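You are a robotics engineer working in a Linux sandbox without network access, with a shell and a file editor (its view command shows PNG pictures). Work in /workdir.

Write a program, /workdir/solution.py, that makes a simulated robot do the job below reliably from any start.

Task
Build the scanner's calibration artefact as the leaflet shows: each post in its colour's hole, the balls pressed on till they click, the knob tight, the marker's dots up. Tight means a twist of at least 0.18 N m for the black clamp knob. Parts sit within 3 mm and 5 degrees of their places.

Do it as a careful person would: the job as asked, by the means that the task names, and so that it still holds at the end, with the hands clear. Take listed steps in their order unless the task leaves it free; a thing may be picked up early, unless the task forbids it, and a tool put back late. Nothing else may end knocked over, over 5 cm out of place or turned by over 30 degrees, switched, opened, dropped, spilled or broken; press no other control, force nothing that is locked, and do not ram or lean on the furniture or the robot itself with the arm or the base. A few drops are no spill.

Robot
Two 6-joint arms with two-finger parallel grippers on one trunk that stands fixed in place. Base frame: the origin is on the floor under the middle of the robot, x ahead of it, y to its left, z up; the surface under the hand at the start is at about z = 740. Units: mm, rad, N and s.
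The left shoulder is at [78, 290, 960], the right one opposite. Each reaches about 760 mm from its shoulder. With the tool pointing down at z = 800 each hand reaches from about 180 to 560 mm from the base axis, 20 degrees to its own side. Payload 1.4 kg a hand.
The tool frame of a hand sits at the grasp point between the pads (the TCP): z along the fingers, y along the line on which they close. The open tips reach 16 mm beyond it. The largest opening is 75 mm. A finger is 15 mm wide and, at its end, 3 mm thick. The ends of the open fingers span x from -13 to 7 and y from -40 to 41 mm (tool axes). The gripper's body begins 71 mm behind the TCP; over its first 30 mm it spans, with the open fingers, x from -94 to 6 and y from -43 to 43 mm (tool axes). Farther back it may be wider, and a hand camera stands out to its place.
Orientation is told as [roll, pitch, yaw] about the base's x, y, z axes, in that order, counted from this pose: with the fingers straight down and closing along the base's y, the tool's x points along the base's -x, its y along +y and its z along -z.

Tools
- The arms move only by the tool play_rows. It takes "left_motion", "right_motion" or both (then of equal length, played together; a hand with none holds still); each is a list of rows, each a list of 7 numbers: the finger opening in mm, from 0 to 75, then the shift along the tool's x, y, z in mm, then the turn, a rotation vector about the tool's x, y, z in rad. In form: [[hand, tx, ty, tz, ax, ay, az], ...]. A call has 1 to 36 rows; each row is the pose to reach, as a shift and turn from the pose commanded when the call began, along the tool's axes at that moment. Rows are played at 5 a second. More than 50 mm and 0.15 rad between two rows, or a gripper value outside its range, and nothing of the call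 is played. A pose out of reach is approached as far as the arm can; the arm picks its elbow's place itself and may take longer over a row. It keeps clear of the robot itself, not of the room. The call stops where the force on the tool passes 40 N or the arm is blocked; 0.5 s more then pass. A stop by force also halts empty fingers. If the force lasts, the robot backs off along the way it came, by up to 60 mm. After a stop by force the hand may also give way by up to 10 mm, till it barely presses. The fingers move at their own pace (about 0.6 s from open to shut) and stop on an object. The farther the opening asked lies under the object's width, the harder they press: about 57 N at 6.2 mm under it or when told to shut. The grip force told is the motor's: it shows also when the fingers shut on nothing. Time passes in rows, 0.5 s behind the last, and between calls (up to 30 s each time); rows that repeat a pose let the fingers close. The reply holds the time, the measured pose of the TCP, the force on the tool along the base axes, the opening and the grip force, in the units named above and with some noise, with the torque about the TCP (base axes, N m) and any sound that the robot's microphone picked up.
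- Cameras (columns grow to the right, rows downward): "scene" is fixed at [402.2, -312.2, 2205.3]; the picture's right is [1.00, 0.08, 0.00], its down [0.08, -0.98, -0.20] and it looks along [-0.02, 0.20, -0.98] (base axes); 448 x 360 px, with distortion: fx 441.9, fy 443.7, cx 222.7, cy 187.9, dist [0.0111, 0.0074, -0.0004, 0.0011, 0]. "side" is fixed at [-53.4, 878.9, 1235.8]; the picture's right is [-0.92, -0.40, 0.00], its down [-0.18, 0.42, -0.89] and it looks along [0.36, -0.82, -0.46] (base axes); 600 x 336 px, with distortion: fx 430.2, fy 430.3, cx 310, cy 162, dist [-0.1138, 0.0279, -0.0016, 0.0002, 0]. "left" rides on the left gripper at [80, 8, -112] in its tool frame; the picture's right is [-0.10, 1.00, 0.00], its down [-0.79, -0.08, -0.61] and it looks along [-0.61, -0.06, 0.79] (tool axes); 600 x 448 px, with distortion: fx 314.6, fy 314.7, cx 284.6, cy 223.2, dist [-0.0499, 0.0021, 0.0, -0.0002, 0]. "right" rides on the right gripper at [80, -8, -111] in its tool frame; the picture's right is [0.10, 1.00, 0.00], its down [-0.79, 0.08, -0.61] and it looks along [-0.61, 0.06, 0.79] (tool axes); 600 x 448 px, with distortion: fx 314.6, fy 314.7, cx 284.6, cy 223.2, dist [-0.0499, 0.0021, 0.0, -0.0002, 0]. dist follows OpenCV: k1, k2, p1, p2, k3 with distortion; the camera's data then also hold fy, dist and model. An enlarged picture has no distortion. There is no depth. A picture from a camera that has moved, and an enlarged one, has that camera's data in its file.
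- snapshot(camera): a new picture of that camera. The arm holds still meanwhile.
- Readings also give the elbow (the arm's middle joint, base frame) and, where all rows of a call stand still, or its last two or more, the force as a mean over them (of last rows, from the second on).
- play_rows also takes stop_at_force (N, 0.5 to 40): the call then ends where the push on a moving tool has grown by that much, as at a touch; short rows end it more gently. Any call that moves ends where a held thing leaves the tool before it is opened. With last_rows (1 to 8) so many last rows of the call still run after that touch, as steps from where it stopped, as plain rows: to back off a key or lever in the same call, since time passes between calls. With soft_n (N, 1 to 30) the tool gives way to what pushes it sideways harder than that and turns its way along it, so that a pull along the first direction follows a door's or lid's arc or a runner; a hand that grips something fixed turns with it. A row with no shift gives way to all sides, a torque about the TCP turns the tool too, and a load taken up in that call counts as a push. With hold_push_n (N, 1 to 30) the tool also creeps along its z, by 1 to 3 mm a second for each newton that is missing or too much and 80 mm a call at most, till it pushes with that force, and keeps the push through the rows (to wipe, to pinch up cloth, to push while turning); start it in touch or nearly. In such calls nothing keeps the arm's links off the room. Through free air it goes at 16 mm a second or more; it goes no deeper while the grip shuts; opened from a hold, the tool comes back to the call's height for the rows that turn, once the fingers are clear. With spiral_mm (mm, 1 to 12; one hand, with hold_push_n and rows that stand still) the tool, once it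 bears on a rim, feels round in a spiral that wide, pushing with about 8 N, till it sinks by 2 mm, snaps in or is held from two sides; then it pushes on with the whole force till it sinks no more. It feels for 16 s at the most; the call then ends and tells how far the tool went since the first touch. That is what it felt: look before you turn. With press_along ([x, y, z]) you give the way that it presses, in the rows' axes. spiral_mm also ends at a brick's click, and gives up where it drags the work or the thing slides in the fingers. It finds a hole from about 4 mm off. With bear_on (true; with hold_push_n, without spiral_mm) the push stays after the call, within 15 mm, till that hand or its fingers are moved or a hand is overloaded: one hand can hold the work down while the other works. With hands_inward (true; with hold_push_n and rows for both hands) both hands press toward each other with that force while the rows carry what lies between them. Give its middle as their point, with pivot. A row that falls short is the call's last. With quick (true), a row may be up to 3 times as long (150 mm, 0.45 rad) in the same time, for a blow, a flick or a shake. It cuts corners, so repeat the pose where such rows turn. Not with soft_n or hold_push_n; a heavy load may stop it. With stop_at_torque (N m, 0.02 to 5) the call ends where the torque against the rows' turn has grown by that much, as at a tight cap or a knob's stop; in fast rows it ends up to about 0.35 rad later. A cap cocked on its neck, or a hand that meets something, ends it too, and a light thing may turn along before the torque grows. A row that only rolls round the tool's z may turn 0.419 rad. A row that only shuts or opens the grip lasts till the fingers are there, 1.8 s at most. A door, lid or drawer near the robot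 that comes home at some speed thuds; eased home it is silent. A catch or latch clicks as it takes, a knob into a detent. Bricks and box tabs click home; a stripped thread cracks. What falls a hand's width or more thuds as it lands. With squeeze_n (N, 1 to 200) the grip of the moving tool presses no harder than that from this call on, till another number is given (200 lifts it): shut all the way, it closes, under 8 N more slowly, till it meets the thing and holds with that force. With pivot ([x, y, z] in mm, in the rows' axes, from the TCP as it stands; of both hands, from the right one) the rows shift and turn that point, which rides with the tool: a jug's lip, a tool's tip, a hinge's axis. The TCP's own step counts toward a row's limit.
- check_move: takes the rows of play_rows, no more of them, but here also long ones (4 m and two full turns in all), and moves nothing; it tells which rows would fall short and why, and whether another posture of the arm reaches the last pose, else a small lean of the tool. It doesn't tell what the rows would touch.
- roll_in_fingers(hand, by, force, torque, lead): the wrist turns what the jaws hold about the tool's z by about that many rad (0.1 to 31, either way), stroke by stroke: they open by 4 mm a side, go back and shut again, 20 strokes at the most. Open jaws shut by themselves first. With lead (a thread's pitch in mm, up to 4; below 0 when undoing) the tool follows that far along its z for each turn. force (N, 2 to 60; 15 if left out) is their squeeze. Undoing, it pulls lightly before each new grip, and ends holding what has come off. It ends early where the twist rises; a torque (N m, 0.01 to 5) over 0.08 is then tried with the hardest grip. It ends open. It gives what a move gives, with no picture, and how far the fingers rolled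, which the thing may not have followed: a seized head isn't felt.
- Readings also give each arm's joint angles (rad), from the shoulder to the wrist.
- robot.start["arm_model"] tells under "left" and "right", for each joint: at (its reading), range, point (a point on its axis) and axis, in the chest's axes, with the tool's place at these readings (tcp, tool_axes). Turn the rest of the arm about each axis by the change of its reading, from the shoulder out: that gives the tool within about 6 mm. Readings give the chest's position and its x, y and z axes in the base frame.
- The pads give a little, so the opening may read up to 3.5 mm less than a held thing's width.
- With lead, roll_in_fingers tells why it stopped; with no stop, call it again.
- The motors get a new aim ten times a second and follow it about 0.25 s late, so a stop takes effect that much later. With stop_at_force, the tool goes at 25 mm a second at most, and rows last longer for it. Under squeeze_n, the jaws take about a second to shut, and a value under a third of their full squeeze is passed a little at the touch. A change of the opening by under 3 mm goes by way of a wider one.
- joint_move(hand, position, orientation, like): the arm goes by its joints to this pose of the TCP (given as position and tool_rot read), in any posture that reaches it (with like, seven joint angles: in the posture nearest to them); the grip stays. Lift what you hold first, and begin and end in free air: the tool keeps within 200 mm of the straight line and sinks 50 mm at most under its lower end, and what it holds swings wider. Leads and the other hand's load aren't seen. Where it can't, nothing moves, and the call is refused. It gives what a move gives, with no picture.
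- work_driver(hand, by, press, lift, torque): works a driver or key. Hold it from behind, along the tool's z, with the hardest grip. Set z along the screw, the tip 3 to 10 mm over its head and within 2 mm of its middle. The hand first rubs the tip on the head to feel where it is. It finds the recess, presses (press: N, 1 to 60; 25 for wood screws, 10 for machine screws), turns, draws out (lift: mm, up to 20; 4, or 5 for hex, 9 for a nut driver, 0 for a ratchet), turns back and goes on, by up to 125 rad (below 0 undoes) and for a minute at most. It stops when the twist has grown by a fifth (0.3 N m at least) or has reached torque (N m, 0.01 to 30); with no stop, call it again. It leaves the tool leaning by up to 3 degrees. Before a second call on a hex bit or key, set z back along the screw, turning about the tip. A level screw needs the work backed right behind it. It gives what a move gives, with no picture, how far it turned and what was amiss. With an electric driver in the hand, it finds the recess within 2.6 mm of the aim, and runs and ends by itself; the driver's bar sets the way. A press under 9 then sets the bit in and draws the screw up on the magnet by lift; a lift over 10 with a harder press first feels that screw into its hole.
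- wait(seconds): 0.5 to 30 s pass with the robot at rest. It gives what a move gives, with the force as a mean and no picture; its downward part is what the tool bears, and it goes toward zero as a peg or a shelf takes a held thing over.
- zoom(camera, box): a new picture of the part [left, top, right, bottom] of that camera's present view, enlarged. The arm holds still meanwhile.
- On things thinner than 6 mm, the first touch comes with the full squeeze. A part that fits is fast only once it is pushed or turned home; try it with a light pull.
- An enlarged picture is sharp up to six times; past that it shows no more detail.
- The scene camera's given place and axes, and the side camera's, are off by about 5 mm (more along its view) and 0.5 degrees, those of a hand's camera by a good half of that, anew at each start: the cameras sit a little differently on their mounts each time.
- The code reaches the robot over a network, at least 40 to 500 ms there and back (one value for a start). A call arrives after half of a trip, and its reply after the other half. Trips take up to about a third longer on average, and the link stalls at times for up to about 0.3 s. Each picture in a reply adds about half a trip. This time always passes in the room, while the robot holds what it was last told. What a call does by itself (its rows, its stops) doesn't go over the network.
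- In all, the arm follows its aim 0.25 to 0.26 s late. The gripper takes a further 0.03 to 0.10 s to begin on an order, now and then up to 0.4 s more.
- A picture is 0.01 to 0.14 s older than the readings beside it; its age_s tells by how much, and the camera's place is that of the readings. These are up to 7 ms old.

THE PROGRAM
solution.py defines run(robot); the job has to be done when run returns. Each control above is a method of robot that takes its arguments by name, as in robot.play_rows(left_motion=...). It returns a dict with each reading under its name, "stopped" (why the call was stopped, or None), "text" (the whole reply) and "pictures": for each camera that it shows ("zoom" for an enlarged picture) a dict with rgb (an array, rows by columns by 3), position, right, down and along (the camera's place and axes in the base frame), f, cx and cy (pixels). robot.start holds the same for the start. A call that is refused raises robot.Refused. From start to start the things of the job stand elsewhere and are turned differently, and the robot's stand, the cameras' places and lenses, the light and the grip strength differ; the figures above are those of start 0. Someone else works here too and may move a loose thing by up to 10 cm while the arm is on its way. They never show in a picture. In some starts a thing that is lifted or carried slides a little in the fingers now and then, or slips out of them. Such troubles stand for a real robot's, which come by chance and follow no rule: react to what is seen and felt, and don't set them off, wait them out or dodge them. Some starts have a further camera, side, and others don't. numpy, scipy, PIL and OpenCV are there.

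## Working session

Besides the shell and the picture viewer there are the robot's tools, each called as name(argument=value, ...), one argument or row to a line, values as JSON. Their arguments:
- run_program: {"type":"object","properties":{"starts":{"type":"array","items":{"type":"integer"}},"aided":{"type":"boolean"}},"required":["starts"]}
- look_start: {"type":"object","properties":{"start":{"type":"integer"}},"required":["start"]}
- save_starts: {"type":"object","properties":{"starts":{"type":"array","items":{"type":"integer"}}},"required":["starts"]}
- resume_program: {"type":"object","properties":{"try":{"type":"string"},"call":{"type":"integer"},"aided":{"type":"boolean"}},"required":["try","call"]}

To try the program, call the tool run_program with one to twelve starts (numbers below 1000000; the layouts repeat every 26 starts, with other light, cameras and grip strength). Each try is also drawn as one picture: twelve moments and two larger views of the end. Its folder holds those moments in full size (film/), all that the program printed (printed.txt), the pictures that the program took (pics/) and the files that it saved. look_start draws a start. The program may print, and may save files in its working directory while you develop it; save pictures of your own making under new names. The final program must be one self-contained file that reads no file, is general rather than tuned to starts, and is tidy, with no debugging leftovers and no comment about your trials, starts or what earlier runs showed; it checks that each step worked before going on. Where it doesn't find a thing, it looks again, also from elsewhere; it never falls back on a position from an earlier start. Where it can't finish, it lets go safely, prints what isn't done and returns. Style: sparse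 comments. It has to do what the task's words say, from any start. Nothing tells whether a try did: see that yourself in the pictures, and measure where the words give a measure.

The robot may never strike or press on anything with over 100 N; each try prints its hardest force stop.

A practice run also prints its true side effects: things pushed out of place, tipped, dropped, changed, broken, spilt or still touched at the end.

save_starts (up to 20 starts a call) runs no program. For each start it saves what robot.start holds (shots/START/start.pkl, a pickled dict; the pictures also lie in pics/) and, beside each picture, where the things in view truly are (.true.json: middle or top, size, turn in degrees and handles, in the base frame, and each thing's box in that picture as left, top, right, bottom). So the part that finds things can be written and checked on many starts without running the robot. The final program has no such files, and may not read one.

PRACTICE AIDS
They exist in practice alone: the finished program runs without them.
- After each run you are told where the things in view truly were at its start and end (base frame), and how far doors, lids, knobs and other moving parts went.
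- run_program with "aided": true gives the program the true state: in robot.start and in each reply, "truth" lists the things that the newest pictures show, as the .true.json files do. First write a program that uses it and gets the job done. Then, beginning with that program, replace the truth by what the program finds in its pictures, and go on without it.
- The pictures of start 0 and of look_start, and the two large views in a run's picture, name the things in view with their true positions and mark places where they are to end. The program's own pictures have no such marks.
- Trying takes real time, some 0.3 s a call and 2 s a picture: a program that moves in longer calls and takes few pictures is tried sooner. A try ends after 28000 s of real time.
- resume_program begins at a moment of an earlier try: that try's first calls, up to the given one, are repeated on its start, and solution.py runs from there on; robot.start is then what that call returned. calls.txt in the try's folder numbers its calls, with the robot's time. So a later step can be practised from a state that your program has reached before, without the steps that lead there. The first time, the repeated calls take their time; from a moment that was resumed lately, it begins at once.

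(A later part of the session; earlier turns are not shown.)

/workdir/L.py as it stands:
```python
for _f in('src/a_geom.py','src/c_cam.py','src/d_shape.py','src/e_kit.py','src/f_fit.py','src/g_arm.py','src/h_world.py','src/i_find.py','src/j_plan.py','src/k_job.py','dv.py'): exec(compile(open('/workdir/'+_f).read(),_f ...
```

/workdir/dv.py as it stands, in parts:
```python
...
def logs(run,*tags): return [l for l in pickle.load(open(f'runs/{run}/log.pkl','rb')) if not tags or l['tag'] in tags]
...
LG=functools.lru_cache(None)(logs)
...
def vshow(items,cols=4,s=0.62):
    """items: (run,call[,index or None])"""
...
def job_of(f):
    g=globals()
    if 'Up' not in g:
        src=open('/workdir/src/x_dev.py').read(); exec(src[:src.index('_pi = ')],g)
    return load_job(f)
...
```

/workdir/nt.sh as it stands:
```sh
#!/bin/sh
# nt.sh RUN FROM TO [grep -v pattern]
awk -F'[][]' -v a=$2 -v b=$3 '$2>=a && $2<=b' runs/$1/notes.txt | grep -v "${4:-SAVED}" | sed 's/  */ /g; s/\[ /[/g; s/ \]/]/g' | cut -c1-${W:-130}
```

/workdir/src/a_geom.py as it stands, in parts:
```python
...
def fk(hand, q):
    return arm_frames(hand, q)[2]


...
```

```bash
cd /workdir && W=150 ./nt.sh 026_start5 468 508; W=150 ./nt.sh 026_start0 534 592; python3 - <<'E'
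exec(open('L.py').read())
for l in logs('026_start5','q'):
    if 470<=l['call']<=487: q=np.delete(l['q'],2); print(l['call'],l['hand'][0],np.degrees(q),fk(l['hand'],q)[:3,3].round(1),l['force'],l['width'])
E
```

```text
[468] base 0.64 [-1.38 -1.76 0.72 -0.12 -0.09 0.36]
[468] PLACED 0.35 [-0.9 0.35 -1.65 -1.19 -1.75 0.]
[468] STEP 4 marker 24.30 min
[468] plan marker 1.00 2.34 right True (array([323., -488., 751.]), 12)
[471] CREPT [0.48 -0.15 0.01]
[471] sight marker 0.62 [6.66 -8.67 4.23] [0.08 -0.58 0.03]
[471] plan marker 1.00 2.33 right True (array([327., -495., 755.]), 12)
[473] CREPT [0.36 0.09 -0.42]
[473] sight marker 0.63 [0.01 0.41 -0.36] [0. 0.07 -0.09]
[481] sight marker 0.38 [1.79 5.37 -1.19] [-0.46 -0.42 2.27]
[486] shut 61.80 [-20.51 23.36 -8.33 7.41 4.64 -3.99]
[486] TROUBLE Trouble('the fingers missed the marker') [([333.0, -471.0, 751.0], 13.0, 0)]
[489] plan marker 1.00 2.49 right True (array([330., -490., 754.]), 7)
[491] CREPT [-0.29 -0.33 -0.63]
[491] sight marker 0.67 [-4.6 12.22 0.27] [0.51 0.14 -11.2]
[491] plan marker 1.00 2.41 right True (array([327., -479., 754.]), 13)
[493] CREPT [0.05 -0.42 -0.42]
[493] sight marker 0.63 [0.51 -0.75 0.64] [-0.44 0.09 -0.05]
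[501] CREPT [0.21 -0.48 -0.22]
[501] sight marker 0.63 [-1.28 0.11 0.38] [0.37 0.12 0.2]
[506] shut 61.70 [-26.12 -11.76 -7.5 -2.83 9.16 -1.17]
[506] TROUBLE Trouble('the fingers missed the marker') [([341.0, -480.0, 751.0], -5.0, 0)]
[534] base 0.75 [-2.71 2.03 -0.31 -0.03 0.01 0.18]
[534] PLACED 0.35 [0.28 0.47 -0.72 -1.03 1.26 -0.]
[534] STEP 4 marker 28.10 min
[534] plan marker 1.00 23.73 right False (array([321., -250., 758.]), -36)
[539] CREPT [-0.33 -0.22 0.28]
[539] sight marker 0.80 [-2.8 -3.03 -1.5] [0.26 0.77 0.24]
[543] CREPT [-0.53 0.16 -0.36]
[543] sight marker 0.82 [-0.33 0.32 0.53] [0.11 0.62 0.29]
[546] shut 43.10 [-0.06 -0.42 -0.91 -0.34 -0.2 0.37]
[548] CREPT [-0.37 0.22 0.05]
[548] held 0.79 [-0.12 0.24 -0.43 0. -0.5 -0.31]
[551] CREPT [-0.63 0.27 1.07]
[551] held 0.53 [0.06 0.03 -0.1 0.04 -1.09 0.02]
[553] put down [387.22 127.22 785.06] -0.00 [0. 0. 0.] 2.13
[556] plan marker 1.00 13.03 left False (array([396., 139., 785.]), -36)
[561] CREPT [0.53 0.21 -0.08]
[561] sight marker 0.75 [-0.6 -0.92 -3.12] [0.91 0.78 0.3]
[568] sight marker 0.82 [-2.54 -1.4 -0.04] [1.11 -1.74 -0.63]
[573] shut 62.70 [-1.9 6.3 13.52 1.53 -0.13 -0.23]
[573] TROUBLE Trouble('the fingers missed the marker') [([391.0, 139.0, 784.0], -41.0, 90)]
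[576] plan marker 1.00 16.76 left False (array([393., 136., 782.]), -34)
[578] CREPT [0.24 0.45 -0.28]
[578] sight marker 0.73 [2.12 1.62 -0.87] [-1.27 0.96 0.37]
[585] sight marker 0.79 [-2.67 -2.25 0.93] [0.91 -1.06 -0.43]
[590] shut 62.10 [-1.34 3.91 12.88 3.73 0.21 1.44]
[590] TROUBLE Trouble('the fingers missed the marker') [([391.0, 139.0, 784.0], -39.0, 90)]
470 r [-31.28  20.28 121.01  24.58  97.17  30.88] [ 346.3 -472.   810.3] [5.9, -2.6, -2.1] 61.8
472 r [-32.2   21.2  118.77  25.38  97.12  30.6 ] [ 351.5 -481.7  813.6] [4.8, -3.5, -0.9] 61.8
474 r [-33.92  23.78 114.82  24.81  97.    29.68] [ 364.4 -503.   814.9] [3.2, -0.7, 1.7] 61.8
475 r [-34.38  24.58 116.31  22.57  97.29  29.68] [ 359.9 -504.6  805.2] [5.7, -2.3, -1.9] 61.8
476 r [-34.61  27.9  116.02  23.09  97.4   29.51] [ 350.8 -500.6  786.5] [1.4, 0.3, 2.3] 61.8
477 r [-34.61  29.51 114.82  24.12  97.4   29.11] [ 349.9 -500.3  781.2] [5.3, -2.4, 10.4] 61.8
478 r [-34.61  30.02 114.48  24.41  97.57  29.22] [ 349.4 -500.4  779.4] [3.2, -0.2, 14.4] 61.8
479 r [-34.61  30.08 114.42  24.52  97.8   29.39] [ 348.9 -500.8  779.3] [5.4, -2.0, 17.2] 61.8
480 r [-34.61  27.22 117.63  16.21  97.52  29.79] [ 367.1 -512.   788. ] [5.2, -2.1, 6.1] 61.8
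482 r [-34.49  28.48 120.21  13.29  97.4   27.79] [ 357.9 -506.   772.2] [4.1, -3.1, -1.5] 61.8
483 r [-34.38  28.88 119.98  13.69  97.57  28.42] [ 357.4 -504.9  770.4] [6.1, -3.7, -2.9] 61.8
484 r [-34.38  28.88 120.21  13.58  97.52  28.71] [ 356.7 -503.9  769.7] [5.7, -3.9, -2.2] 61.8
485 r [-32.77  31.28 114.02  21.6   99.29  29.51] [ 362.5 -501.3  774.3] [-5.5, 1.8, 1.9] 61.8
486 r [-31.28  33.58 107.72  30.31 102.22  30.6 ] [ 364.  -500.3  782.1] [-4.4, 1.6, 1.6] 61.8
487 r [-29.91  35.52 101.99  31.91 102.22  30.19] [ 391.3 -506.2  790.6] [-6.5, 2.8, 1.2] 61.8
```

```bash
cd /workdir && head -5 runs/026_start5/calls.txt; python3 - <<'E'
exec(open('L.py').read())
for s in (5,0,1,2,9):
    js=[]
    for f in glob.glob(f'runs/026_start{s}/*.pkl'):
        if 'log' in f: continue
        j=job_of(f[5:-4]); js.append((j.call,f.split('/')[-1][:-4],j))
    print('start',s)
    last=None
    for c,n,j in sorted(js,key=lambda x:x[0])[:14]:
        print(c,n[:7],*[np.degrees(a.aim-a.q).round(1) for a in j.arms])
E
```

```text
1 4.0 s play_rows
2 8.2 s play_rows
3 8.4 s snapshot
4 8.7 s zoom
5 9.0 s zoom
start 5
31 cal [-0.3 -1.1  1.   0.9 -0.   0.7] [ 0.2 -1.8  0.5 -0.4  1.   0.9]
185 done0 [-0.3 -1.1  1.   0.9 -0.   0.7] [-0.  -2.2 -0.6  0.6 -0.1  0. ]
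251 done1 [ 0.  -1.8 -0.2  0.3 -0.  -0. ] [-1.  -0.6  0.9  0.4  0.5  0.4]
304 done2 [-0.4 -0.2  0.6  0.6 -0.2  0.8] [ 0.1 -2.4  0.5 -0.3 -0.1  0. ]
468 done3 [-0.2 -0.3  0.6  0.6 -0.6  0.6] [ 0.1 -2.7  0.5 -0.8 -0.   2.4]
486 trouble [-0.2 -0.3  0.6  0.6 -0.6  0.6] [-1.5 -2.7  6.4 -1.7  1.4  2. ]
506 trouble [-0.2 -0.3  0.6  0.6 -0.6  0.6] [-1.5 -2.7  6.4 -2.4  0.8  1.9]
526 trouble [-0.2 -0.3  0.6  0.6 -0.6  0.6] [-1.3 -2.9  6.9 -1.8  1.4  2.5]
546 trouble [-0.2 -0.3  0.6  0.6 -0.6  0.6] [-1.6 -2.9  6.8 -2.1  1.   2.1]
568 trouble [-0.2 -0.3  0.6  0.6 -0.6  0.6] [-1.6 -3.6  9.1 -3.7  0.9  2.2]
572 trouble [-0.2 -0.3  0.6  0.6 -0.6  0.6] [0. 0. 0. 0. 0. 0.]
789 done4 [-0.2 -0.3  0.6  0.6 -0.6  0.6] [ 0.1 -1.3 -3.   3.  -1.   0.1]
878 done5 [ 0.  -1.8 -1.2  1.  -0.1  0. ] [ 1.2  0.3 -1.1  2.3  1.4  2.3]
928 done6 [ 0.  -1.9 -1.2  1.2 -0.1  0. ] [ 1.2  0.3 -1.1  2.3  1.4  2.3]
start 0
27 cal [-0.8  0.2 -0.5  0.4 -0.3 -0.5] [ 0.2  0.7 -0.9  0.4  0.9  0.6]
36 trouble [ 0.1 -0.3  0.  -0.2  0.1  0.1] [ 0.2  0.4 -0.2  0.4 -0.6  0.1]
92 done0 [ 0.1 -2.1 -0.4  0.4  0.1  0.2] [ 0.2  0.4 -0.2  0.4 -0.6  0.1]
107 trouble [-1.1  0.9 -0.6 -0.4 -0.5 -0.9] [ 0.3  0.9  0.8 -1.1  0.7  0.1]
130 trouble [-0.5  1.7  0.5 -1.5 -0.7 -0.8] [-0.8  0.8 -0.   0.3 -0.7 -0.5]
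285 done1 [ 0.1 -1.4 -2.4  1.4 -0.   0.1] [-0.8  0.8 -0.   0.3 -0.7 -0.5]
329 done2 [-0.8  0.6 -0.8  0.2 -0.4 -0.7] [ 0.1 -1.9 -1.3  0.9 -0.   0.1]
534 done3 [ 0.  -1.9 -1.5  0.9 -0.1 -0.8] [-0.4  0.7  0.   0.2 -0.6 -0.7]
573 trouble [ 0.  -0.1 -2.4  0.2  0.1 -2.6] [-1.   1.1 -0.5  0.5 -0.9 -1.1]
590 trouble [-0.   0.8 -2.  -0.9 -0.  -2.8] [-1.   1.1 -0.5  0.5 -0.9 -1.1]
607 trouble [ 0.   0.1 -2.5  1.2  0.  -0.7] [-1.   1.1 -0.5  0.5 -0.9 -1.1]
624 trouble [ 0.   0.9 -2.2 -1.  -0.1 -2.5] [-1.   1.1 -0.5  0.5 -0.9 -1.1]
667 trouble [-0.1 -0.2 -1.1 -1.6  2.1 -0.6] [-1.   1.1 -0.5  0.5 -0.9 -1.1]
708 trouble [-0.  -0.2 -2.3  1.4  0.1 -2.6] [-1.   1.1 -0.5  0.5 -0.9 -1.1]
start 1
28 cal [-0.7 -0.1  0.6  0.4  0.4  0.6] [ 0.3 -0.7  0.6 -0.7  1.   0.7]
37 trouble [-0.1 -0.2  0.2 -0.  -0.1 -0. ] [-0.5 -0.1 -0.2  0.7 -0.6  0.8]
125 done0 [ 0.  -1.5 -2.3  1.4 -0.  -0. ] [-0.5 -0.1 -0.2  0.7 -0.6  0.8]
198 done1 [ 0.  -1.7 -2.1  1.3 -0.   0. ] [-0.5 -0.1 -0.2  0.7 -0.6  0.8]
216 trouble [-0.1  0.5  0.4  0.5  0.3  0.6] [-0.9  0.6 -2.1  0.   1.8 -0. ]
234 trouble [-0.1  0.5  0.4  0.5  0.3  0.6] [-0.9  0.7 -2.2  2.8  0.9  0.1]
290 trouble [-0.1  0.5  0.4  0.5  0.3  0.6] [-0.9  0.1 -0.5 -0.5  1.7 -0.2]
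325 trouble [-0.1  0.5  0.4  0.5  0.3  0.6] [-1.2 -0.  -0.5 -0.3  2.  -0.3]
375 trouble [-0.1  0.5  0.4  0.5  0.3  0.6] [-1.3 -0.2 -0.8 -0.2  1.7  0.1]
397 trouble [-0.1  0.5  0.4  0.5  0.3  0.6] [-1.  -0.2 -0.5 -0.7  1.2  0.5]
448 trouble [-0.1  0.5  0.4  0.5  0.3  0.6] [-1.1 -0.2 -0.6 -1.2  1.1  0.6]
469 trouble [-0.1  0.5  0.4  0.5  0.3  0.6] [-1.1 -0.2 -0.5 -0.4  1.8 -0.2]
516 trouble [-0.1  0.5  0.4  0.5  0.3  0.6] [-1.  -0.2 -0.5 -0.7  1.4 -0.1]
589 trouble [-0.1  0.5  0.4  0.5  0.3  0.6] [-1.  -0.1 -0.4 -1.6  1.6 -0.2]
start 2
30 cal [-0.4  0.7 -1.2 -0.9 -0.4 -0.7] [ 0.1 -1.  -0.6  0.3  0.9  0.8]
303 done0 [-0.  -2.2 -0.5  0.6 -0.   0.1] [-0.5  0.5  0.3  0.4 -0.7 -0.5]
324 trouble [0. 0. 0. 0. 0. 0.] [-0.5  0.5  0.3  0.4 -0.7 -0.5]
326 trouble [ 0.2  0.8 -2.4  1.6 -0.1 -1.1] [-0.5  0.5  0.3  0.4 -0.7 -0.5]
383 trouble [ 0.5 -0.4  0.3  0.9 -2.4 -0. ] [-0.5  0.5  0.3  0.4 -0.7 -0.5]
405 trouble [ 0.6 -0.3  0.  -0.5 -2.3 -0.1] [-0.5  0.5  0.3  0.4 -0.7 -0.5]
435 trouble [ 0.8 -0.3  0.2  1.6 -2.5 -0.1] [-0.5  0.5  0.3  0.4 -0.7 -0.5]
471 trouble [ 0.6 -0.5  0.4 -1.1 -2.3 -0. ] [-0.5  0.5  0.3  0.4 -0.7 -0.5]
516 trouble [ 0.8 -0.3  0.1  1.  -2.5  0.3] [-0.5  0.5  0.3  0.4 -0.7 -0.5]
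538 trouble [ 0.6 -0.4  0.2 -0.1 -2.5 -0.1] [-0.5  0.5  0.3  0.4 -0.7 -0.5]
614 trouble [ 0.8 -0.4  0.2 -0.7 -2.3  0.2] [-0.6  0.2  0.1  0.8  0.1 -0.1]
663 trouble [ 4.3  2.7 -3.9  0.1  1.6  2. ] [0. 0. 0. 0. 0. 0.]
953 trouble [ 4.3  2.7 -3.9  0.1  1.6  2. ] [ 0.  -2.6 -0.1  0.1  0.2  0.1]
1028 trouble [ 0.5 -0.4  0.9  0.8 -1.6 -0.9] [-0.6  0.1 -1.2  0.4 -0.5 -0.4]
start 9
31 cal [-0.5  0.6  0.7  0.3 -0.4 -0.6] [ 0.2  1.1 -0.1  0.   0.9  0.8]
113 done0 [-0.5  0.6  0.7  0.3 -0.4 -0.6] [-0.  -3.2  0.5 -0.1 -0.1 -0. ]
125 trouble [-0.1 -1.9 -1.2  0.5  0.1 -0.1] [-0.5  0.6  0.8  0.2 -0.2 -0.5]
287 trouble [-0.2  0.5  0.3  0.4 -0.2 -0.3] [-0.1 -2.1 -2.3  0.8 -0.9  0. ]
410 trouble [-0.2  0.5  0.3  0.4 -0.2 -0.3] [-0.1  1.6 -3.5  0.7 -0.7  0.4]
586 done4 [-0.2 -2.5  0.2 -0.3  0.  -0.1] [-0.9  1.4  0.   1.  -1.1 -1.2]
703 done5 [-0.  -1.7 -1.6  1.   0.1  0. ] [-0.9  1.4  0.   1.  -1.1 -1.2]
787 done6 [-0.  -1.8 -1.4  1.   0.  -0. ] [-0.9  1.4  0.   1.  -1.1 -1.2]
917 done7 [-0.6  1.3 -1.3  0.2 -0.5  0.7] [-0.9  1.4  0.   1.  -1.1 -1.2]
969 done8 [-0.1 -2.4  0.3 -1.2  0.  -0.1] [-0.9  1.4  0.   1.  -1.1 -1.2]
1249 trouble [ 0.  -0.5  1.2 -2.2  0.1 -0. ] [-0.9  1.4  0.   1.  -1.1 -1.2]
1332 trouble [ 0.  -0.4  0.2 -0.8  1.2  0. ] [-0.9  1.4  0.   1.  -1.1 -1.2]
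1354 trouble [ 0.  -0.3  0.  -1.2  0.3 -0. ] [-0.9  1.4  0.   1.  -1.1 -1.2]
1376 trouble [ 0.1 -0.3  0.  -0.9 -0.4  0. ] [-0.9  1.4  0.   1.  -1.1 -1.2]
```

```bash
cd /workdir && cat > qq.py <<'E'
exec(open('L.py').read())
run='026_start'+sys.argv[1] if '_' not in sys.argv[1] else sys.argv[1]; a,b=map(int,sys.argv[2:4])
for l in logs(run,'q'):
    if a<=l['call']<=b:
        q=np.delete(l['q'],2); print(l['call'],l['hand'][0],np.degrees(q).round(1),fk(l['hand'],q)[:3,3].round(1),l['force'],l['width'],*([np.degrees(l['aim']-q).round(1)] if 'aim' in l else []))
E
python3 qq.py 1 198 217 | sed 's/  */ /g'; W=200 ./nt.sh 026_start1 198 217; grep -h QDIFF runs/026*/notes.txt | sed 's/  */ /g' | awk 'NR%4==0' | head -16; grep -c QDIFF runs/026*/notes.txt
```

```text
199 l [ 0.3 -14.1 114. 79.1 89.4 -0.7] [227.4 297.9 991.9] [3.3, -0.5, 2.5] 59.4
200 l [-88.7 -14.8 114.3 79.2 89.7 -0.6] [ 64.1 465.6 992.7] [1.5, 0.6, 1.3] 59.4
201 r [ 0.3 -13.9 115.2 79.2 89.5 0. ] [ 222.5 -297.7 987.2] [2.4, -1.8, 0.8] 51.8
202 r [ 37.2 55.4 63.9 41.8 106.6 39.5] [491.9 1.6 803. ] [-8.0, -7.1, -0.1] 51.8
204 r [ 35.7 64.4 47.6 47.9 106.6 38.5] [525.8 8.4 799.5] [-12.4, -8.3, 0.6] 51.8
205 r [ 35.4 65.6 47.8 47.9 107.5 37.6] [525.1 0.7 787.7] [-12.2, -8.9, 0.7] 51.8
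206 r [ 35.3 65.4 47.3 48.4 107.5 37.7] [526.3 0.3 791.8] [-4.7, -1.9, -3.2] 51.8
207 r [ 35.2 65.4 45.9 48.9 107.5 37.7] [531. 2.2 798.8] [-4.5, -1.8, -3.4] 51.8
208 r [ 35.2 65.4 47.4 48.2 107.5 37.7] [527.5 -0.2 791.7] [-0.7, 1.3, -3.8] 51.8
209 r [ 35.2 65.4 46.4 48.8 107.5 37.7] [529.2 1. 796.2] [-3.5, -0.7, -3.4] 51.8
210 r [ 34.9 67.4 49. 43. 107.6 37.7] [535.2 1.4 769. ] [-8.1, -5.3, 3.0] 51.8
212 r [ 35. 67.5 50. 42.9 107.4 37.7] [529.8 -0.2 762.6] [1.8, 2.3, 4.1] 51.6
213 r [ 35.8 66.3 52.5 40.7 109.1 37.8] [528.6 2.5 763.9] [4.7, 2.9, 2.5] 51.6
214 r [ 34.9 66.9 51.5 41.4 107.4 37.7] [530.7 -1. 761.6] [-13.2, -9.3, 0.7] 52.0
215 r [ 35.8 66. 53.3 39.7 109.1 37.8] [529.3 2.9 763.3] [9.3, 7.3, 3.4] 51.9
216 r [ 36.7 65.2 55.1 38.1 111.9 37.8] [528.4 3.3 764.4] [6.4, 4.9, 3.1] 51.9
217 r [ 36.9 64.6 56.5 36.8 112.3 37.8] [528.2 3.8 764.7] [7.9, 3.4, 2.0] 51.9
[198] base 0.71 [-0.79 0.18 -0.19 0.34 0. 0.15]
[198] PLACED 0.79 [0.23 0.37 -0.16 0.28 -0.28 0.24]
[198] STEP 2 green block 11.50 min
[198] plan green block 1.00 3.15 right True (array([535., -8., 746.]), 24)
[203] CREPT [-0.16 -0.25 0.31]
[203] sight green block 0.74 [-1.57 -1.01 -1.76] [-1.36 1.04 -0.08]
[211] CREPT [-0.19 -0.36 -0.38]
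[211] sight green block 0.69 [-0.8 0.81 -1.85] [0.59 -0.22 0.06]
[216] shut 51.90 [9.3 6.09 -5.28 1.5 -4.03 -1.82]
[216] TROUBLE Trouble('the fingers missed the green block') [([543.0, -9.0, 746.0], 172.0, 0)]
[938] QDIFF [ 0.07 1.07 -2.3 1.11 -0.06 -0.01]
[1250] QDIFF [ 0. 4.51 -9.18 4.82 -0.02 -0.07]
[1377] QDIFF [ 0. 4.02 -8.26 4.2 -0.01 -0.04]
[1396] QDIFF [ 0.01 5.79 -11.99 6.2 0.01 0.08]
[1402] QDIFF [-0.05 2.95 -6.08 3.03 0.04 -0.1 ]
[1422] QDIFF [ 0.05 5.52 -11.41 5.85 0.09 0.02]
[278] QDIFF [ 0.04 0.95 -1.96 1.09 0.07 0.08]
[282] QDIFF [ 0.02 3.52 -7.29 3.83 0.07 -0.08]
[321] QDIFF [-0.08 1.49 -2.99 1.51 -0.07 0.02]
[340] QDIFF [-0.01 0.86 -1.79 0.89 -0.07 -0.05]
[353] QDIFF [ 0.03 1. -2.07 1.17 0.01 -0.09]
[362] QDIFF [ 0.04 0.6 -1.27 0.77 -0. -0.07]
[377] QDIFF [ 0.04 0.82 -1.79 0.88 0.02 -0.03]
[386] QDIFF [-0.04 0.61 -1.27 0.7 -0.12 -0.04]
[408] QDIFF [ -0.06 6.11 -12.39 6.28 -0.01 -0.04]
[440] QDIFF [ 0.06 0.75 -1.56 0.86 0.02 -0.02]
runs/026_start0/notes.txt:0
runs/026_start1/notes.txt:0
runs/026_start10/notes.txt:0
runs/026_start13/notes.txt:0
runs/026_start14/notes.txt:0
runs/026_start18/notes.txt:5
runs/026_start19/notes.txt:0
runs/026_start2/notes.txt:19
runs/026_start3/notes.txt:0
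runs/026_start4/notes.txt:0
runs/026_start5/notes.txt:0
runs/026_start9/notes.txt:43
```

```bash
cd /workdir && python3 - <<'E'
exec(open('L.py').read())
vshow([('026_start1',203),('026_start1',211),('026_start0',568),('026_start9',1327),('026_start14',561),('026_start2',1296)][:3]+[(r,[l['calls'][0] for l in LG(r) if l.get('calls') and l['calls'][0]<c][-1]) for r,c in (('026_start9',1332),('026_start14',566),('026_start2',1301))],3,0.8)
E
```

```text
(no output)
```

View /workdir/v/a.png

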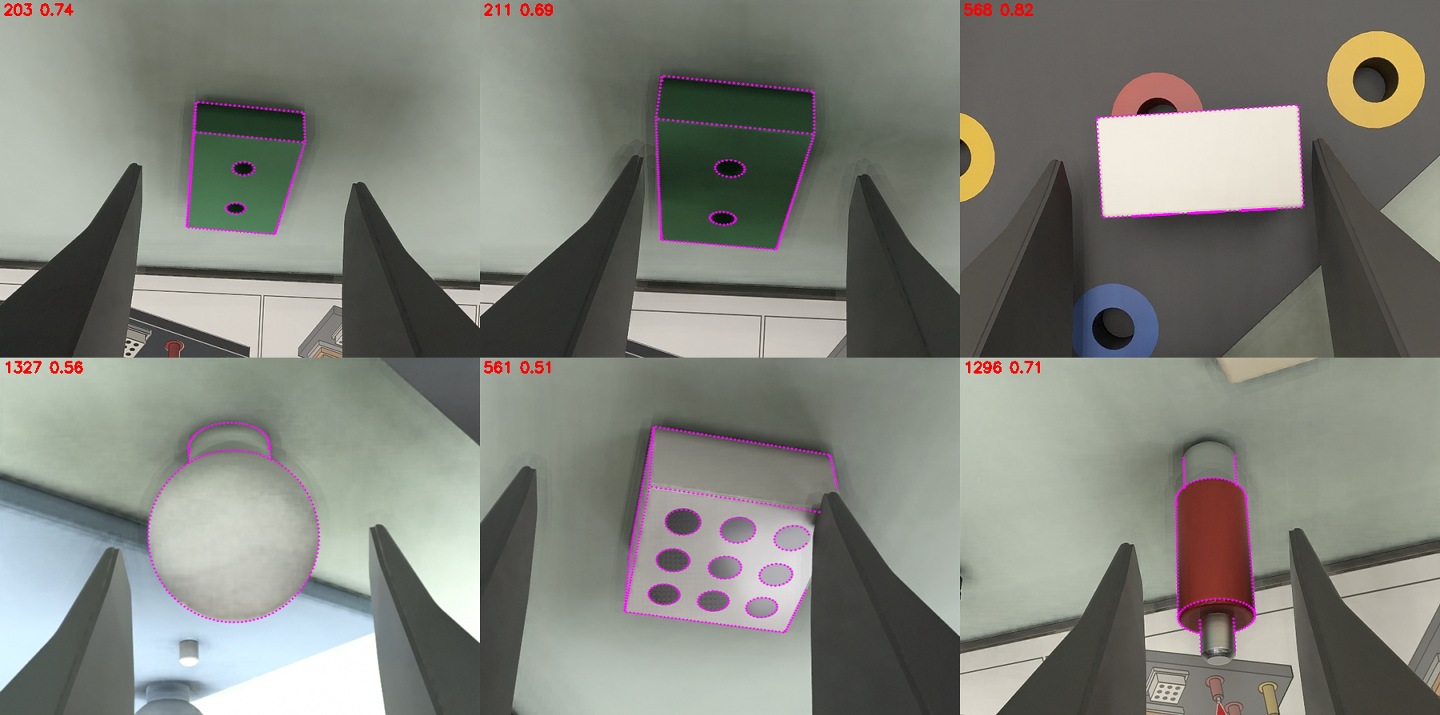

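```bash
cd /workdir && cat > g1.py <<'E'
import re,sys,glob,numpy as np
np.set_printoptions(precision=1,suppress=True,linewidth=200)
rows=[]
for f in sorted(glob.glob(f'runs/{sys.argv[1]}_*/notes.txt')):
    L=open(f).read().split('\n'); kind=None
    for i,l in enumerate(L):
        w=l.split()
        if len(w)<2: continue
        if w[1]=='sight': c=int(w[0][1:-1]); kind=l.split('sight ')[1].split(' 0.')[0]; d=[float(x) for x in re.findall(r'-?[\d.]+',l.split('[')[2])]
        if w[1]=='plan': lean=re.findall(r'(-?\d+)\)$',l)
        if w[1]=='shut':
            v=[float(x) for x in re.findall(r'-?[\d.]+',l.split('shut')[1])]; ok='TROUBLE' not in L[i+1]
            rows.append((f.split('start')[1].split('/')[0],c,kind.split()[-1],int(w[0][1:-1])-c-ok,ok,v,d,lean))
for k in ('block','knob','marker','post','ball'):
    R=[r for r in rows if r[2]==k and r[4]]; V=np.array([r[5] for r in R]); D=np.array([r[6] for r in R])
    print(k,len(R),'of',sum(r[2]==k for r in rows),'iters',np.bincount([r[3] for r in R]),'mean',V.mean(0),'sd',V.std(0),'second look shift',D.mean(0),D.std(0))
print([(r[0],r[1],r[2][:2],r[7][0] if r[7] else None) for r in rows if not r[4]])
E
python3 g1.py 026; python3 qq.py 9 1322 1333 | sed 's/  */ /g';  W=200 ./nt.sh 026_start9 1314 1333; python3 qq.py 14 545 567 | sed 's/  */ /g'
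```

```text
block 45 of 49 iters [ 1 12  5  7  3 17] mean [44.7 -0.1  0.9 -0.6  0.7 -0.2 -0.4] sd [7.8 1.9 2.3 1.3 1.6 0.8 0.9] second look shift [-0.6 -0.1 -0.1] [1.2 1.7 0.8]
knob 6 of 6 iters [1 2 0 0 0 3] mean [24.8 -0.5  0.   0.3  0.5 -0.8  0. ] sd [0.2 1.7 1.  1.6 0.6 0.5 0.2] second look shift [-0.9 -0.7  0.7] [0.7 1.3 0.7]
marker 28 of 48 iters [2 9 5 2 2 8] mean [43.2  0.   0.2  0.7  0.1  0.   0.1] sd [0.3 1.5 1.4 2.8 1.  0.6 0.6] second look shift [ 0.1 -0.   0.1] [1.2 1.6 0.6]
post 38 of 50 iters [ 2 12 11  8  3  2] mean [14.6  0.  -0.1  0.1  0.1  0.4 -0.3] sd [0.2 1.5 0.8 2.4 0.7 0.8 1.5] second look shift [-1.1  0.   1.6] [1.6 2.5 1.1]
ball 16 of 25 iters [2 2 1 3 4 4] mean [29.9 -0.5  0.3 -0.5  0.1 -0.2 -0.3] sd [0.2 1.7 0.9 2.3 1.1 0.6 0.7] second look shift [-0.6  0.2 -0.2] [0.9 1.6 0.5]
[('0', 568, 'ma', '-36'), ('0', 585, 'ma', '-34'), ('0', 602, 'ma', '-34'), ('0', 619, 'ma', '-34'), ('0', 662, 'ma', '-36'), ('0', 703, 'ma', '-48'), ('0', 890, 'po', '12'), ('0', 908, 'po', '18'), ('0', 924, 'po', '19'), ('0', 942, 'po', '12'), ('0', 960, 'po', '13'), ('0', 974, 'po', '11'), ('1', 211, 'bl', '24'), ('1', 229, 'bl', '17'), ('1', 650, 'ma', '6'), ('14', 561, 'ma', '12'), ('14', 607, 'ma', '48'), ('14', 627, 'ma', '49'), ('14', 647, 'ma', '49'), ('14', 669, 'ma', '48'), ('14', 691, 'ma', '55'), ('14', 711, 'ma', '14'), ('18', 424, 'ma', '23'), ('18', 767, 'po', '24'), ('18', 930, 'po', '2'), ('2', 430, 'bl', '29'), ('2', 1207, 'po', '30'), ('2', 1296, 'po', '25'), ('2', 1314, 'po', '30'), ('2', 1330, 'po', '24'), ('5', 481, 'ma', '12'), ('5', 501, 'ma', '13'), ('5', 521, 'ma', '13'), ('5', 541, 'ma', '12'), ('5', 563, 'ma', '-5'), ('5', 1148, 'ba', '18'), ('5', 1223, 'ba', '18'), ('9', 123, 'bl', '6'), ('9', 1327, 'ba', '30'), ('9', 1349, 'ba', '36'), ('9',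 1371, 'ba', '36'), ('9', 1395, 'ba', '36'), ('9', 1415, 'ba', '30'), ('9', 1438, 'ba', '36'), ('9', 1462, 'ba', '35')]
1322 l [ 32.7 64.2 46.8 50.2 55.6 -52.7] [493.5 -55.9 815.6] [6.1, -3.7, 0.1] 49.8
1324 l [40.8 63.7 45.2 44. 84. -2.7] [487.4 -89.2 820.9] [-2.2, 3.0, -0.9] 49.8
1325 l [41.3 64.1 45.7 39.9 84.8 -1.9] [ 495.1 -100.6 819.4] [-5.0, 4.9, 1.6] 49.8
1326 l [41.2 67. 51. 30.9 84.9 -2. ] [ 498.2 -101.1 773.4] [0.5, -0.7, 3.4] 49.8
1328 l [41.4 67. 51.4 30.8 84.7 -2.1] [ 494.8 -102.1 771.2] [-4.0, 4.5, 2.3] 49.8
1329 l [41.1 67. 51.3 30.8 84.9 -2. ] [498. -99.4 771.8] [-6.2, 5.7, 2.1] 49.8
1330 l [41.2 67. 51.3 30.8 84.8 -2.1] [ 497.1 -100.5 771.8] [-4.5, 4.9, 1.8] 49.8
1331 l [41.3 66.9 51.4 30.8 84.7 -2. ] [ 495.7 -101.4 771.8] [4.3, -3.6, -1.1] 49.8
1332 l [41.3 66.9 51.4 30.8 85. -2. ] [ 496.4 -100.7 771.7] [5.3, -4.2, -1.1] 49.8
1333 l [41.2 66.9 51.4 31.6 84.8 -2. ] [494.3 -98.2 770.6] [4.5, -3.5, -1.5] 49.8
[1314] STEP 10 ball 48.70 min
[1314] plan ball 1.00 1.29 left True (array([504., -96., 760.]), 30)
[1317] CREPT [0.81 -0.17 0.06]
[1317] sight ball 0.59 [1.95 -3.07 2.05] [-0.04 0.22 0.]
[1319] CREPT [0.66 0.06 -0.4]
[1319] sight ball 0.55 [-0.95 -1.3 0.96] [-0.22 0.2 0.05]
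[1319] collar 5.87 [0.11 -0.91 -0.4] [([494.0, -100.0, 758.0], 97.0, 0)]
[1321] CREPT [0.64 -0.06 0.45]
[1321] sight ball 0.47 [-0.75 -0.55 0.72] [-0.52 0.05 0.13]
[1321] collar 2.23 [0.72 -0.41 -0.55] [([494.0, -100.0, 758.0], 97.0, 0)]
[1323] CREPT [1.15 -0.45 -0.2]
[1323] sight ball 0.60 [-2.26 -2.73 0.5] [0.01 -0.28 0.02]
[1323] collar -18.46 [0.49 -0.73 -0.48] [([494.0, -100.0, 758.0], 97.0, 0)]
[1327] CREPT [0.86 -0.2 -0.5]
[1327] sight ball 0.56 [-0.72 -0.97 -0.44] [-0.56 0.16 0.02]
[1332] shut 49.80 [-8.26 -0.42 -6.24 -0.15 -1.31 -0.07]
[1332] TROUBLE Trouble('the fingers missed the ball') [([566.0, -226.0, 766.0], -147.0, 0), ([368.0, -220.0, 766.0], -81.0, 0), ([661.0, -357.0, 758.0], 163.0, 0), ([494.0, -100.0, 758.0], 97.0, 0), (
545 r [ 17.5 58. 52.3 64.3 66. -83.8] [ 540.8 -119.6 828.2] [1.1, 0.3, 0.8] 25.0
546 r [ 17.9 56. 56.1 60. 66.7 -77.3] [ 539.6 -117.6 828.6] [-11.6, -1.8, -0.4] 24.5
547 r [ 17.8 56.5 55.2 61.2 66.6 -78.9] [ 539.2 -118.2 828.1] [-14.1, -3.1, -0.7] 24.5
548 r [ 17.8 56.5 55. 61.6 66.6 -81.1] [ 540. -118.2 828.9] [-4.9, -0.8, -1.1] 39.7
549 r [ 17.7 55.6 44.8 73.4 66.6 -85. ] [ 540.1 -119.6 881.1] [-4.6, -1.4, -2.5] 39.7
552 r [ 21.1 8.2 137. 23.4 81.2 -39.3] [ 304.7 -207.9 809.9] [6.6, 1.0, -1.6] 62.1
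554 r [ 24.5 11.4 135.5 21.2 82. -36. ] [ 307.9 -189.6 801.9] [-4.7, -3.7, 1.4] 62.1
555 r [ 25.2 13.2 134.8 19.5 82.6 -35.2] [ 313.4 -184.9 796.9] [-3.3, -2.1, 1.2] 62.1
556 r [ 25.2 13. 134.9 19.6 82.7 -34.9] [ 312.9 -185.1 797.4] [-0.3, -2.9, -2.7] 62.1
557 r [ 25.2 13. 134.5 19.6 82.7 -34.8] [ 315.5 -183.8 798.8] [0.2, -1.8, -3.6] 62.1
558 r [ 24.9 13. 135. 19.7 82.9 -34.9] [ 312.6 -187.5 797. ] [4.5, 0.0, -2.0] 62.1
559 r [ 25.3 13. 134.7 19.6 82.8 -34.6] [ 313.8 -184.2 798. ] [-0.2, -1.8, -3.7] 62.1
560 r [ 24.7 16.5 136.4 15.8 84.7 -35.4] [ 311.3 -195.4 778. ] [-2.3, -6.2, 24.1] 61.4
562 r [ 24.3 16.6 136.3 15.6 83.7 -35.1] [ 312.1 -193.8 777.8] [-1.2, -7.4, 25.0] 61.2
563 r [ 24.5 16.7 136.3 15.5 84. -34.7] [ 311.8 -193.4 777.5] [0.1, -5.5, 26.0] 61.7
564 r [ 24.7 16.6 136.3 15.5 84.2 -34.4] [ 311.7 -193.1 777.8] [1.0, -4.9, 26.0] 61.5
565 r [ 21.6 16.2 136.3 15. 76.1 -35.8] [ 312.3 -184. 780.2] [-0.5, 1.1, 0.0] 62.1
566 r [ 18.6 16.2 136.3 15. 70.6 -37.8] [ 313.8 -183. 782.2] [-2.9, 0.7, 0.3] 62.1
567 r [ 15.4 16.3 135.8 16.9 69.7 -44.7] [ 319.5 -198.6 782.9] [-6.0, 0.2, 0.4] 62.1
```

```bash
cd /workdir && for r in runs/026_*; do grep -B3 -E "TROUBLE.*(far from)" $r/notes.txt | grep -E "aim|held" | sed 's/  */ /g; s/\[ /[/g' | paste -d' ' - - | sed "s/^/${r#runs/026_start} /" | cut -c1-150; done
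```

```text
1 [289] held 0.74 [-0.05 -0.01 0.01 0.04 0.15 0.01] [290] aim [3.85 -4.98 0.3 ] [-7.23 3.3 -4.37 5.09 -12.01 -3.42]
1 [324] held 0.76 [-0.07 -0. -0. 0.02 0.15 -0. ] [325] aim [5.29 -6.33 1.06] [-8.85 3.39 -4.81 5.6 -14.51 -4.09]
1 [374] held 0.74 [-0.09 -0.02 -0.15 0.02 0.29 0.01] [375] aim [8.09 -3.05 1.6 ] [-9.03 1.99 -5.88 6.17 -16.28 -7.16]
1 [396] held 0.75 [-0.08 -0.04 -0.11 -0.04 0.36 0.08] [397] aim [5.79 -2.72 0.71] [-6.95 2.11 -4.94 5.22 -12.47 -5.17]
1 [447] held 0.77 [-0.24 -0.01 -0.25 0.08 0.61 -0.06] [448] aim [6.64 -1.77 1.05] [-7.71 2.23 -5.87 6.31 -13.98 -5.18]
1 [468] held 0.75 [-0.33 -0.02 -0.36 0.07 0.56 -0.08] [469] aim [5.46 -4.35 1.25] [-7.29 2.62 -6.28 7.24 -12.67 -4.39]
1 [515] held 0.74 [-0.14 0.02 -0.22 0.2 0.97 0.28] [516] aim [5.27 -1.61 0.65] [-7.13 2.07 -5.77 6.46 -12.98 -3.78]
1 [588] held 0.64 [-0.03 -0.02 0.07 -0.03 -0.1 0.04] [589] aim [3.97 -4.12 -5.87] [-8.26 2.81 -4.61 5.18 -12.23 -5.67]
1 [626] held 0.63 [0.1 -0.01 -0.02 0. -0.2 -0.02] [627] aim [0.48 -5.76 -5.45] [-7.61 1.87 -3.17 4.31 -11.61 -5.29]
1 [1024] held 0.65 [0.08 -0.06 -0. -0.09 -0.2 -0. ] [1025] aim [2.49 -1.4 -0.29] [-5.71 2.19 -5.29 6.41 -12.33 -1.1 ]
1 [1043] held 0.70 [0.03 -0. -0.03 -0.02 0.09 0. ] [1044] aim [6.85 -0.19 2.04] [-8.18 0.94 -4.41 4.91 -17.31 -1.92]
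1 [1085] held 0.64 [0.02 0.01 0.03 -0.04 -0.15 -0. ] [1086] aim [4.38 -1.27 -0.27] [-6.68 2.34 -5.41 6.17 -14.04 -1.68]
1 [1107] held 0.66 [-0.07 -0.01 -0.02 -0.05 0.39 0. ] [1108] aim [7.2 -0.84 7.42] [-7.96 0.91 -5.42 6.6 -16.48 -2.25]
1 [1301] held 0.57 [0.3 -0.01 0. -0.05 -0.78 0.01] [1302] aim [1.21 -12.57 -21.2 ] [-11.54 2.32 -2.81 4.39 -24.53 -3.24]
1 [1367] held 0.54 [-0.01 -0.01 0.03 -0.03 -0.12 0.01] [1368] aim [3.17 -1.27 -4.38] [-8.02 2.74 -5.6 6.89 -14.83 -2.43]
2 [382] held 0.73 [-0.08 0. 0.06 0.03 0. 0.02] [383] aim [-8.74 -1.09 -23.05] [6.36 0.74 2.62 -2.1 16.82 -2.82]
2 [404] held 0.73 [-0.09 -0.01 0.06 0.03 0.02 0.05] [405] aim [-10.38 0.49 -24. ] [6.48 0.75 2.57 -1.46 17.63 -2.19]
2 [470] held 0.76 [-0.05 0.01 0.04 0.03 -0. 0.09] [471] aim [-8.14 -0.37 -23.64] [5.95 1.77 0.53 -0.17 16.63 -1.86]
2 [515] held 0.76 [-0.08 0.01 0.09 0.01 -0.05 0.09] [516] aim [-5.53 -3.13 -19.18] [5.74 1.31 0.38 -0.62 15.02 -3.23]
2 [537] held 0.76 [-0.08 -0. -0.01 -0.03 0. 0.07] [538] aim [-8.39 -1.53 -26.59] [6.57 1.81 0.34 0.03 17.81 -3.19]
2 [614] aim [-9.45 -1.41 -28.85] [6.24 1.85 1.25 -0.99 16.58 -3.17] [1027] held 0.66 [0.1 -0.19 -0.17 -0.17 0.13 -0. ]
2 [1028] aim [-18.11 9.87 -50.15] [6.9 -0.44 11.08 -9.95 16.16 1.68] [1049] held 0.66 [-0.13 -0.03 0.13 -0.11 -0.07 0. ]
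2 [1050] aim [-20.14 10.99 -54.58] [5.97 -0.18 12.05 -10.73 13.82 1.48] [1097] held 0.61 [0.07 -0.18 -0.26 0. 0.26 -0. ]
2 [1098] aim [-18.92 8.1 -51.56] [6.96 -1.64 13.2 -11.1 16.12 3.02] [1119] held 0.64 [0.14 -0.11 -0.19 -0.02 0.09 -0. ]
2 [1120] aim [-19.53 9.42 -54.22] [5.87 0.36 10.56 -8.97 13.5 2.33] [1276] aim [-17.49 11.04 -57.77] [0.54 -1.86 17.07 -15.27 0.95 0.11]
9 [286] held 0.93 [0.03 0. -0.02 -0.06 -0.11 0. ] [287] aim [2.49 0.88 -3.84] [2.95 -13.59 22.17 -14.49 11.79 8.59]
9 [409] held 0.77 [-0.22 -0.02 -0.06 -0.02 -0. 0.04] [410] aim [-4.24 -2.4 -41.78] [3.54 -2.18 8.19 -5.69 13.23 6.93]
9 [1249] aim [-16.07 4.47 -55.29] [0.03 -2.96 17.88 -13.62 0.1 -0.02] 
```

```bash
cd /workdir && W=170 ./nt.sh 026_start10 137 175 | head -24; W=170 ./nt.sh 026_start18 78 150 "SAVED\|CREPT\|found" | head -40;  W=170 ./nt.sh 026_start19 100 190 "SAVED\|CREPT\|found" | head -40
```

```text
[137] base 0.84 [-0.03 -0.09 0.31 0.12 0.26 -0.32]
[137] PLACED 0.60 [-0.91 -0.31 0.56 0.09 -0.18 0.14]
[137] STEP 1 orange block 8.30 min
[137] plan orange block 1.00 6.23 left True (array([344., 264., 754.]), 36)
[142] CREPT [0.76 0.95 0.26]
[142] sight orange block 0.77 [-10.65 18.34 -8.08] [0.62 -0.78 -0.26]
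[142] plan orange block -0.60 inf None True None
[142] TROUBLE Lost('no grip takes the orange block to its place') [([348.0, 273.0, 754.0], -98.0, 0)]
[157] found orange block [(0.64, [344.0, 264.0, 754.0], 1), (0.24, [347.0, 288.0, 754.0], 1)]
[157] found green block [(0.74, [591.0, -329.0, 746.0], 1), (0.2, [571.0, -342.0, 746.0], 1)]
[157] found knob [(0.65, [550.0, 50.0, 754.0], 1), (0.18, [185.0, 447.0, 753.0], 0)]
[157] found marker [(0.41, [375.0, -276.0, 760.0], 1), (0.16, [464.0, -180.0, 777.0], -1)]
[157] found red post [(0.49, [511.0, 197.0, 773.0], 1), (0.48, [319.0, 45.0, 766.0], 1), (0.15, [320.0, 45.0, 748.0], 0)]
[157] found yellow post [(0.69, [477.0, 123.0, 784.0], 1), (0.58, [476.0, 271.0, 784.0], 1), (0.21, [357.0, 269.0, 756.0], 0)]
[157] found blue post [(0.23, [477.0, 197.0, 795.0], 1), (0.06, [480.0, 188.0, 755.0], 0)]
[157] found ball [(0.51, [477.0, -370.0, 769.0], 1), (0.39, [236.0, -472.0, 760.0], 1), (0.38, [294.0, -587.0, 760.0], 1), (0.36, [649.0, -529.0, 760.0], 1), (0.33, [261.
[157] plan orange block 1.00 6.22 left True (array([344., 264., 754.]), 36)
[160] CREPT [0.83 1.19 0.6]
[160] sight orange block 0.77 [-10.13 18.63 -7.67] [0.84 -0.93 -0.33]
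[160] plan orange block -0.60 inf None True None
[160] TROUBLE Lost('no grip takes the orange block to its place') [([348.0, 273.0, 754.0], -98.0, 0)]
[175] found orange block [(0.65, [344.0, 264.0, 754.0], 1), (0.25, [347.0, 288.0, 754.0], 1)]
[175] found green block [(0.74, [591.0, -329.0, 746.0], 1), (0.2, [571.0, -342.0, 746.0], 1)]
[175] found knob [(0.65, [550.0, 50.0, 754.0], 1), (0.19, [481.0, 199.0, 761.0], 1)]
[78] base 0.77 [-0.72 -1.04 -0.2 0.21 -0.07 0.27]
[78] PLACED 0.72 [-0.33 0.64 -0.13 -0.04 -0.16 -0.69]
[78] STEP 1 orange block 6.10 min
[78] plan orange block 1.00 6.27 left True (array([554., 204., 753.]), 3)
[80] sight orange block 0.84 [1.64 0.93 -2.38] [1.3 -2.1 -0.71]
[85] sight orange block 0.82 [0.06 4.84 -0.72] [-0. 0.05 0.54]
[89] shut 43.90 [-0.17 0.04 -1.86 0.2 0.04 -0.27]
[91] held 0.73 [0.2 0.05 0.16 -0.31 -0.46 -0.98]
[92] reply play_rows stopped in row 11 (left hand): the held thing left the tool; the commanded pose is now the measured one
[92] TROUBLE Trouble('stopped in row 11 (left hand): the held thing left the tool; the commanded pose is now the measured one') [([510.0, 161.0, 746.0], -179.0, 0)]
[94] TROUBLE Lost('the orange block has slipped out') [([510.0, 161.0, 746.0], -179.0, 0)]
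[112] plan orange block -0.60 inf None True None
[115] sight orange block 0.67 [2.22 2.48 -0.94] [-0.65 -0. -0.01]
[115] plan orange block -0.60 inf None True None
[115] TROUBLE Lost('no grip takes the orange block to its place') [([510.0, 161.0, 746.0], -179.0, 0)]
[133] plan orange block -0.60 inf None True None
[136] sight orange block 0.69 [2.32 2.12 -0.95] [-0.74 -0.04 -0.]
[136] plan orange block -0.60 inf None True None
[136] TROUBLE Lost('no grip takes the orange block to its place') [([510.0, 161.0, 746.0], -179.0, 0)]
[100] base 0.82 [0.3 -0.7 -0.15 0.19 0.16 0.07]
[100] PLACED 0.63 [-0.32 -0.51 -0.06 0.06 -0.11 0.03]
[100] STEP 1 orange block 7.60 min
[100] plan orange block 1.00 2.13 left True (array([256., 301., 746.]), 12)
[102] sight orange block 0.75 [-3.53 -0.53 1.17] [0.65 2.12 -0.25]
[106] sight orange block 0.19 [2.8 0.68 0.51] [-0.43 0.06 -0.1]
[106] TROUBLE Lost('the orange block is not between the fingers') [([294.0, 307.0, 762.0], 90.0, 90)]
[155] plan orange block 1.00 10.22 left False (array([270., 308., 746.]), 0)
[160] sight orange block 0.48 [24.16 -1.52 -7.62] [4.75 -7.51 0.53]
[160] plan orange block -0.60 inf None True None
[160] TROUBLE Lost('no grip takes the orange block to its place') [([294.0, 307.0, 762.0], 90.0, 90)]
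```

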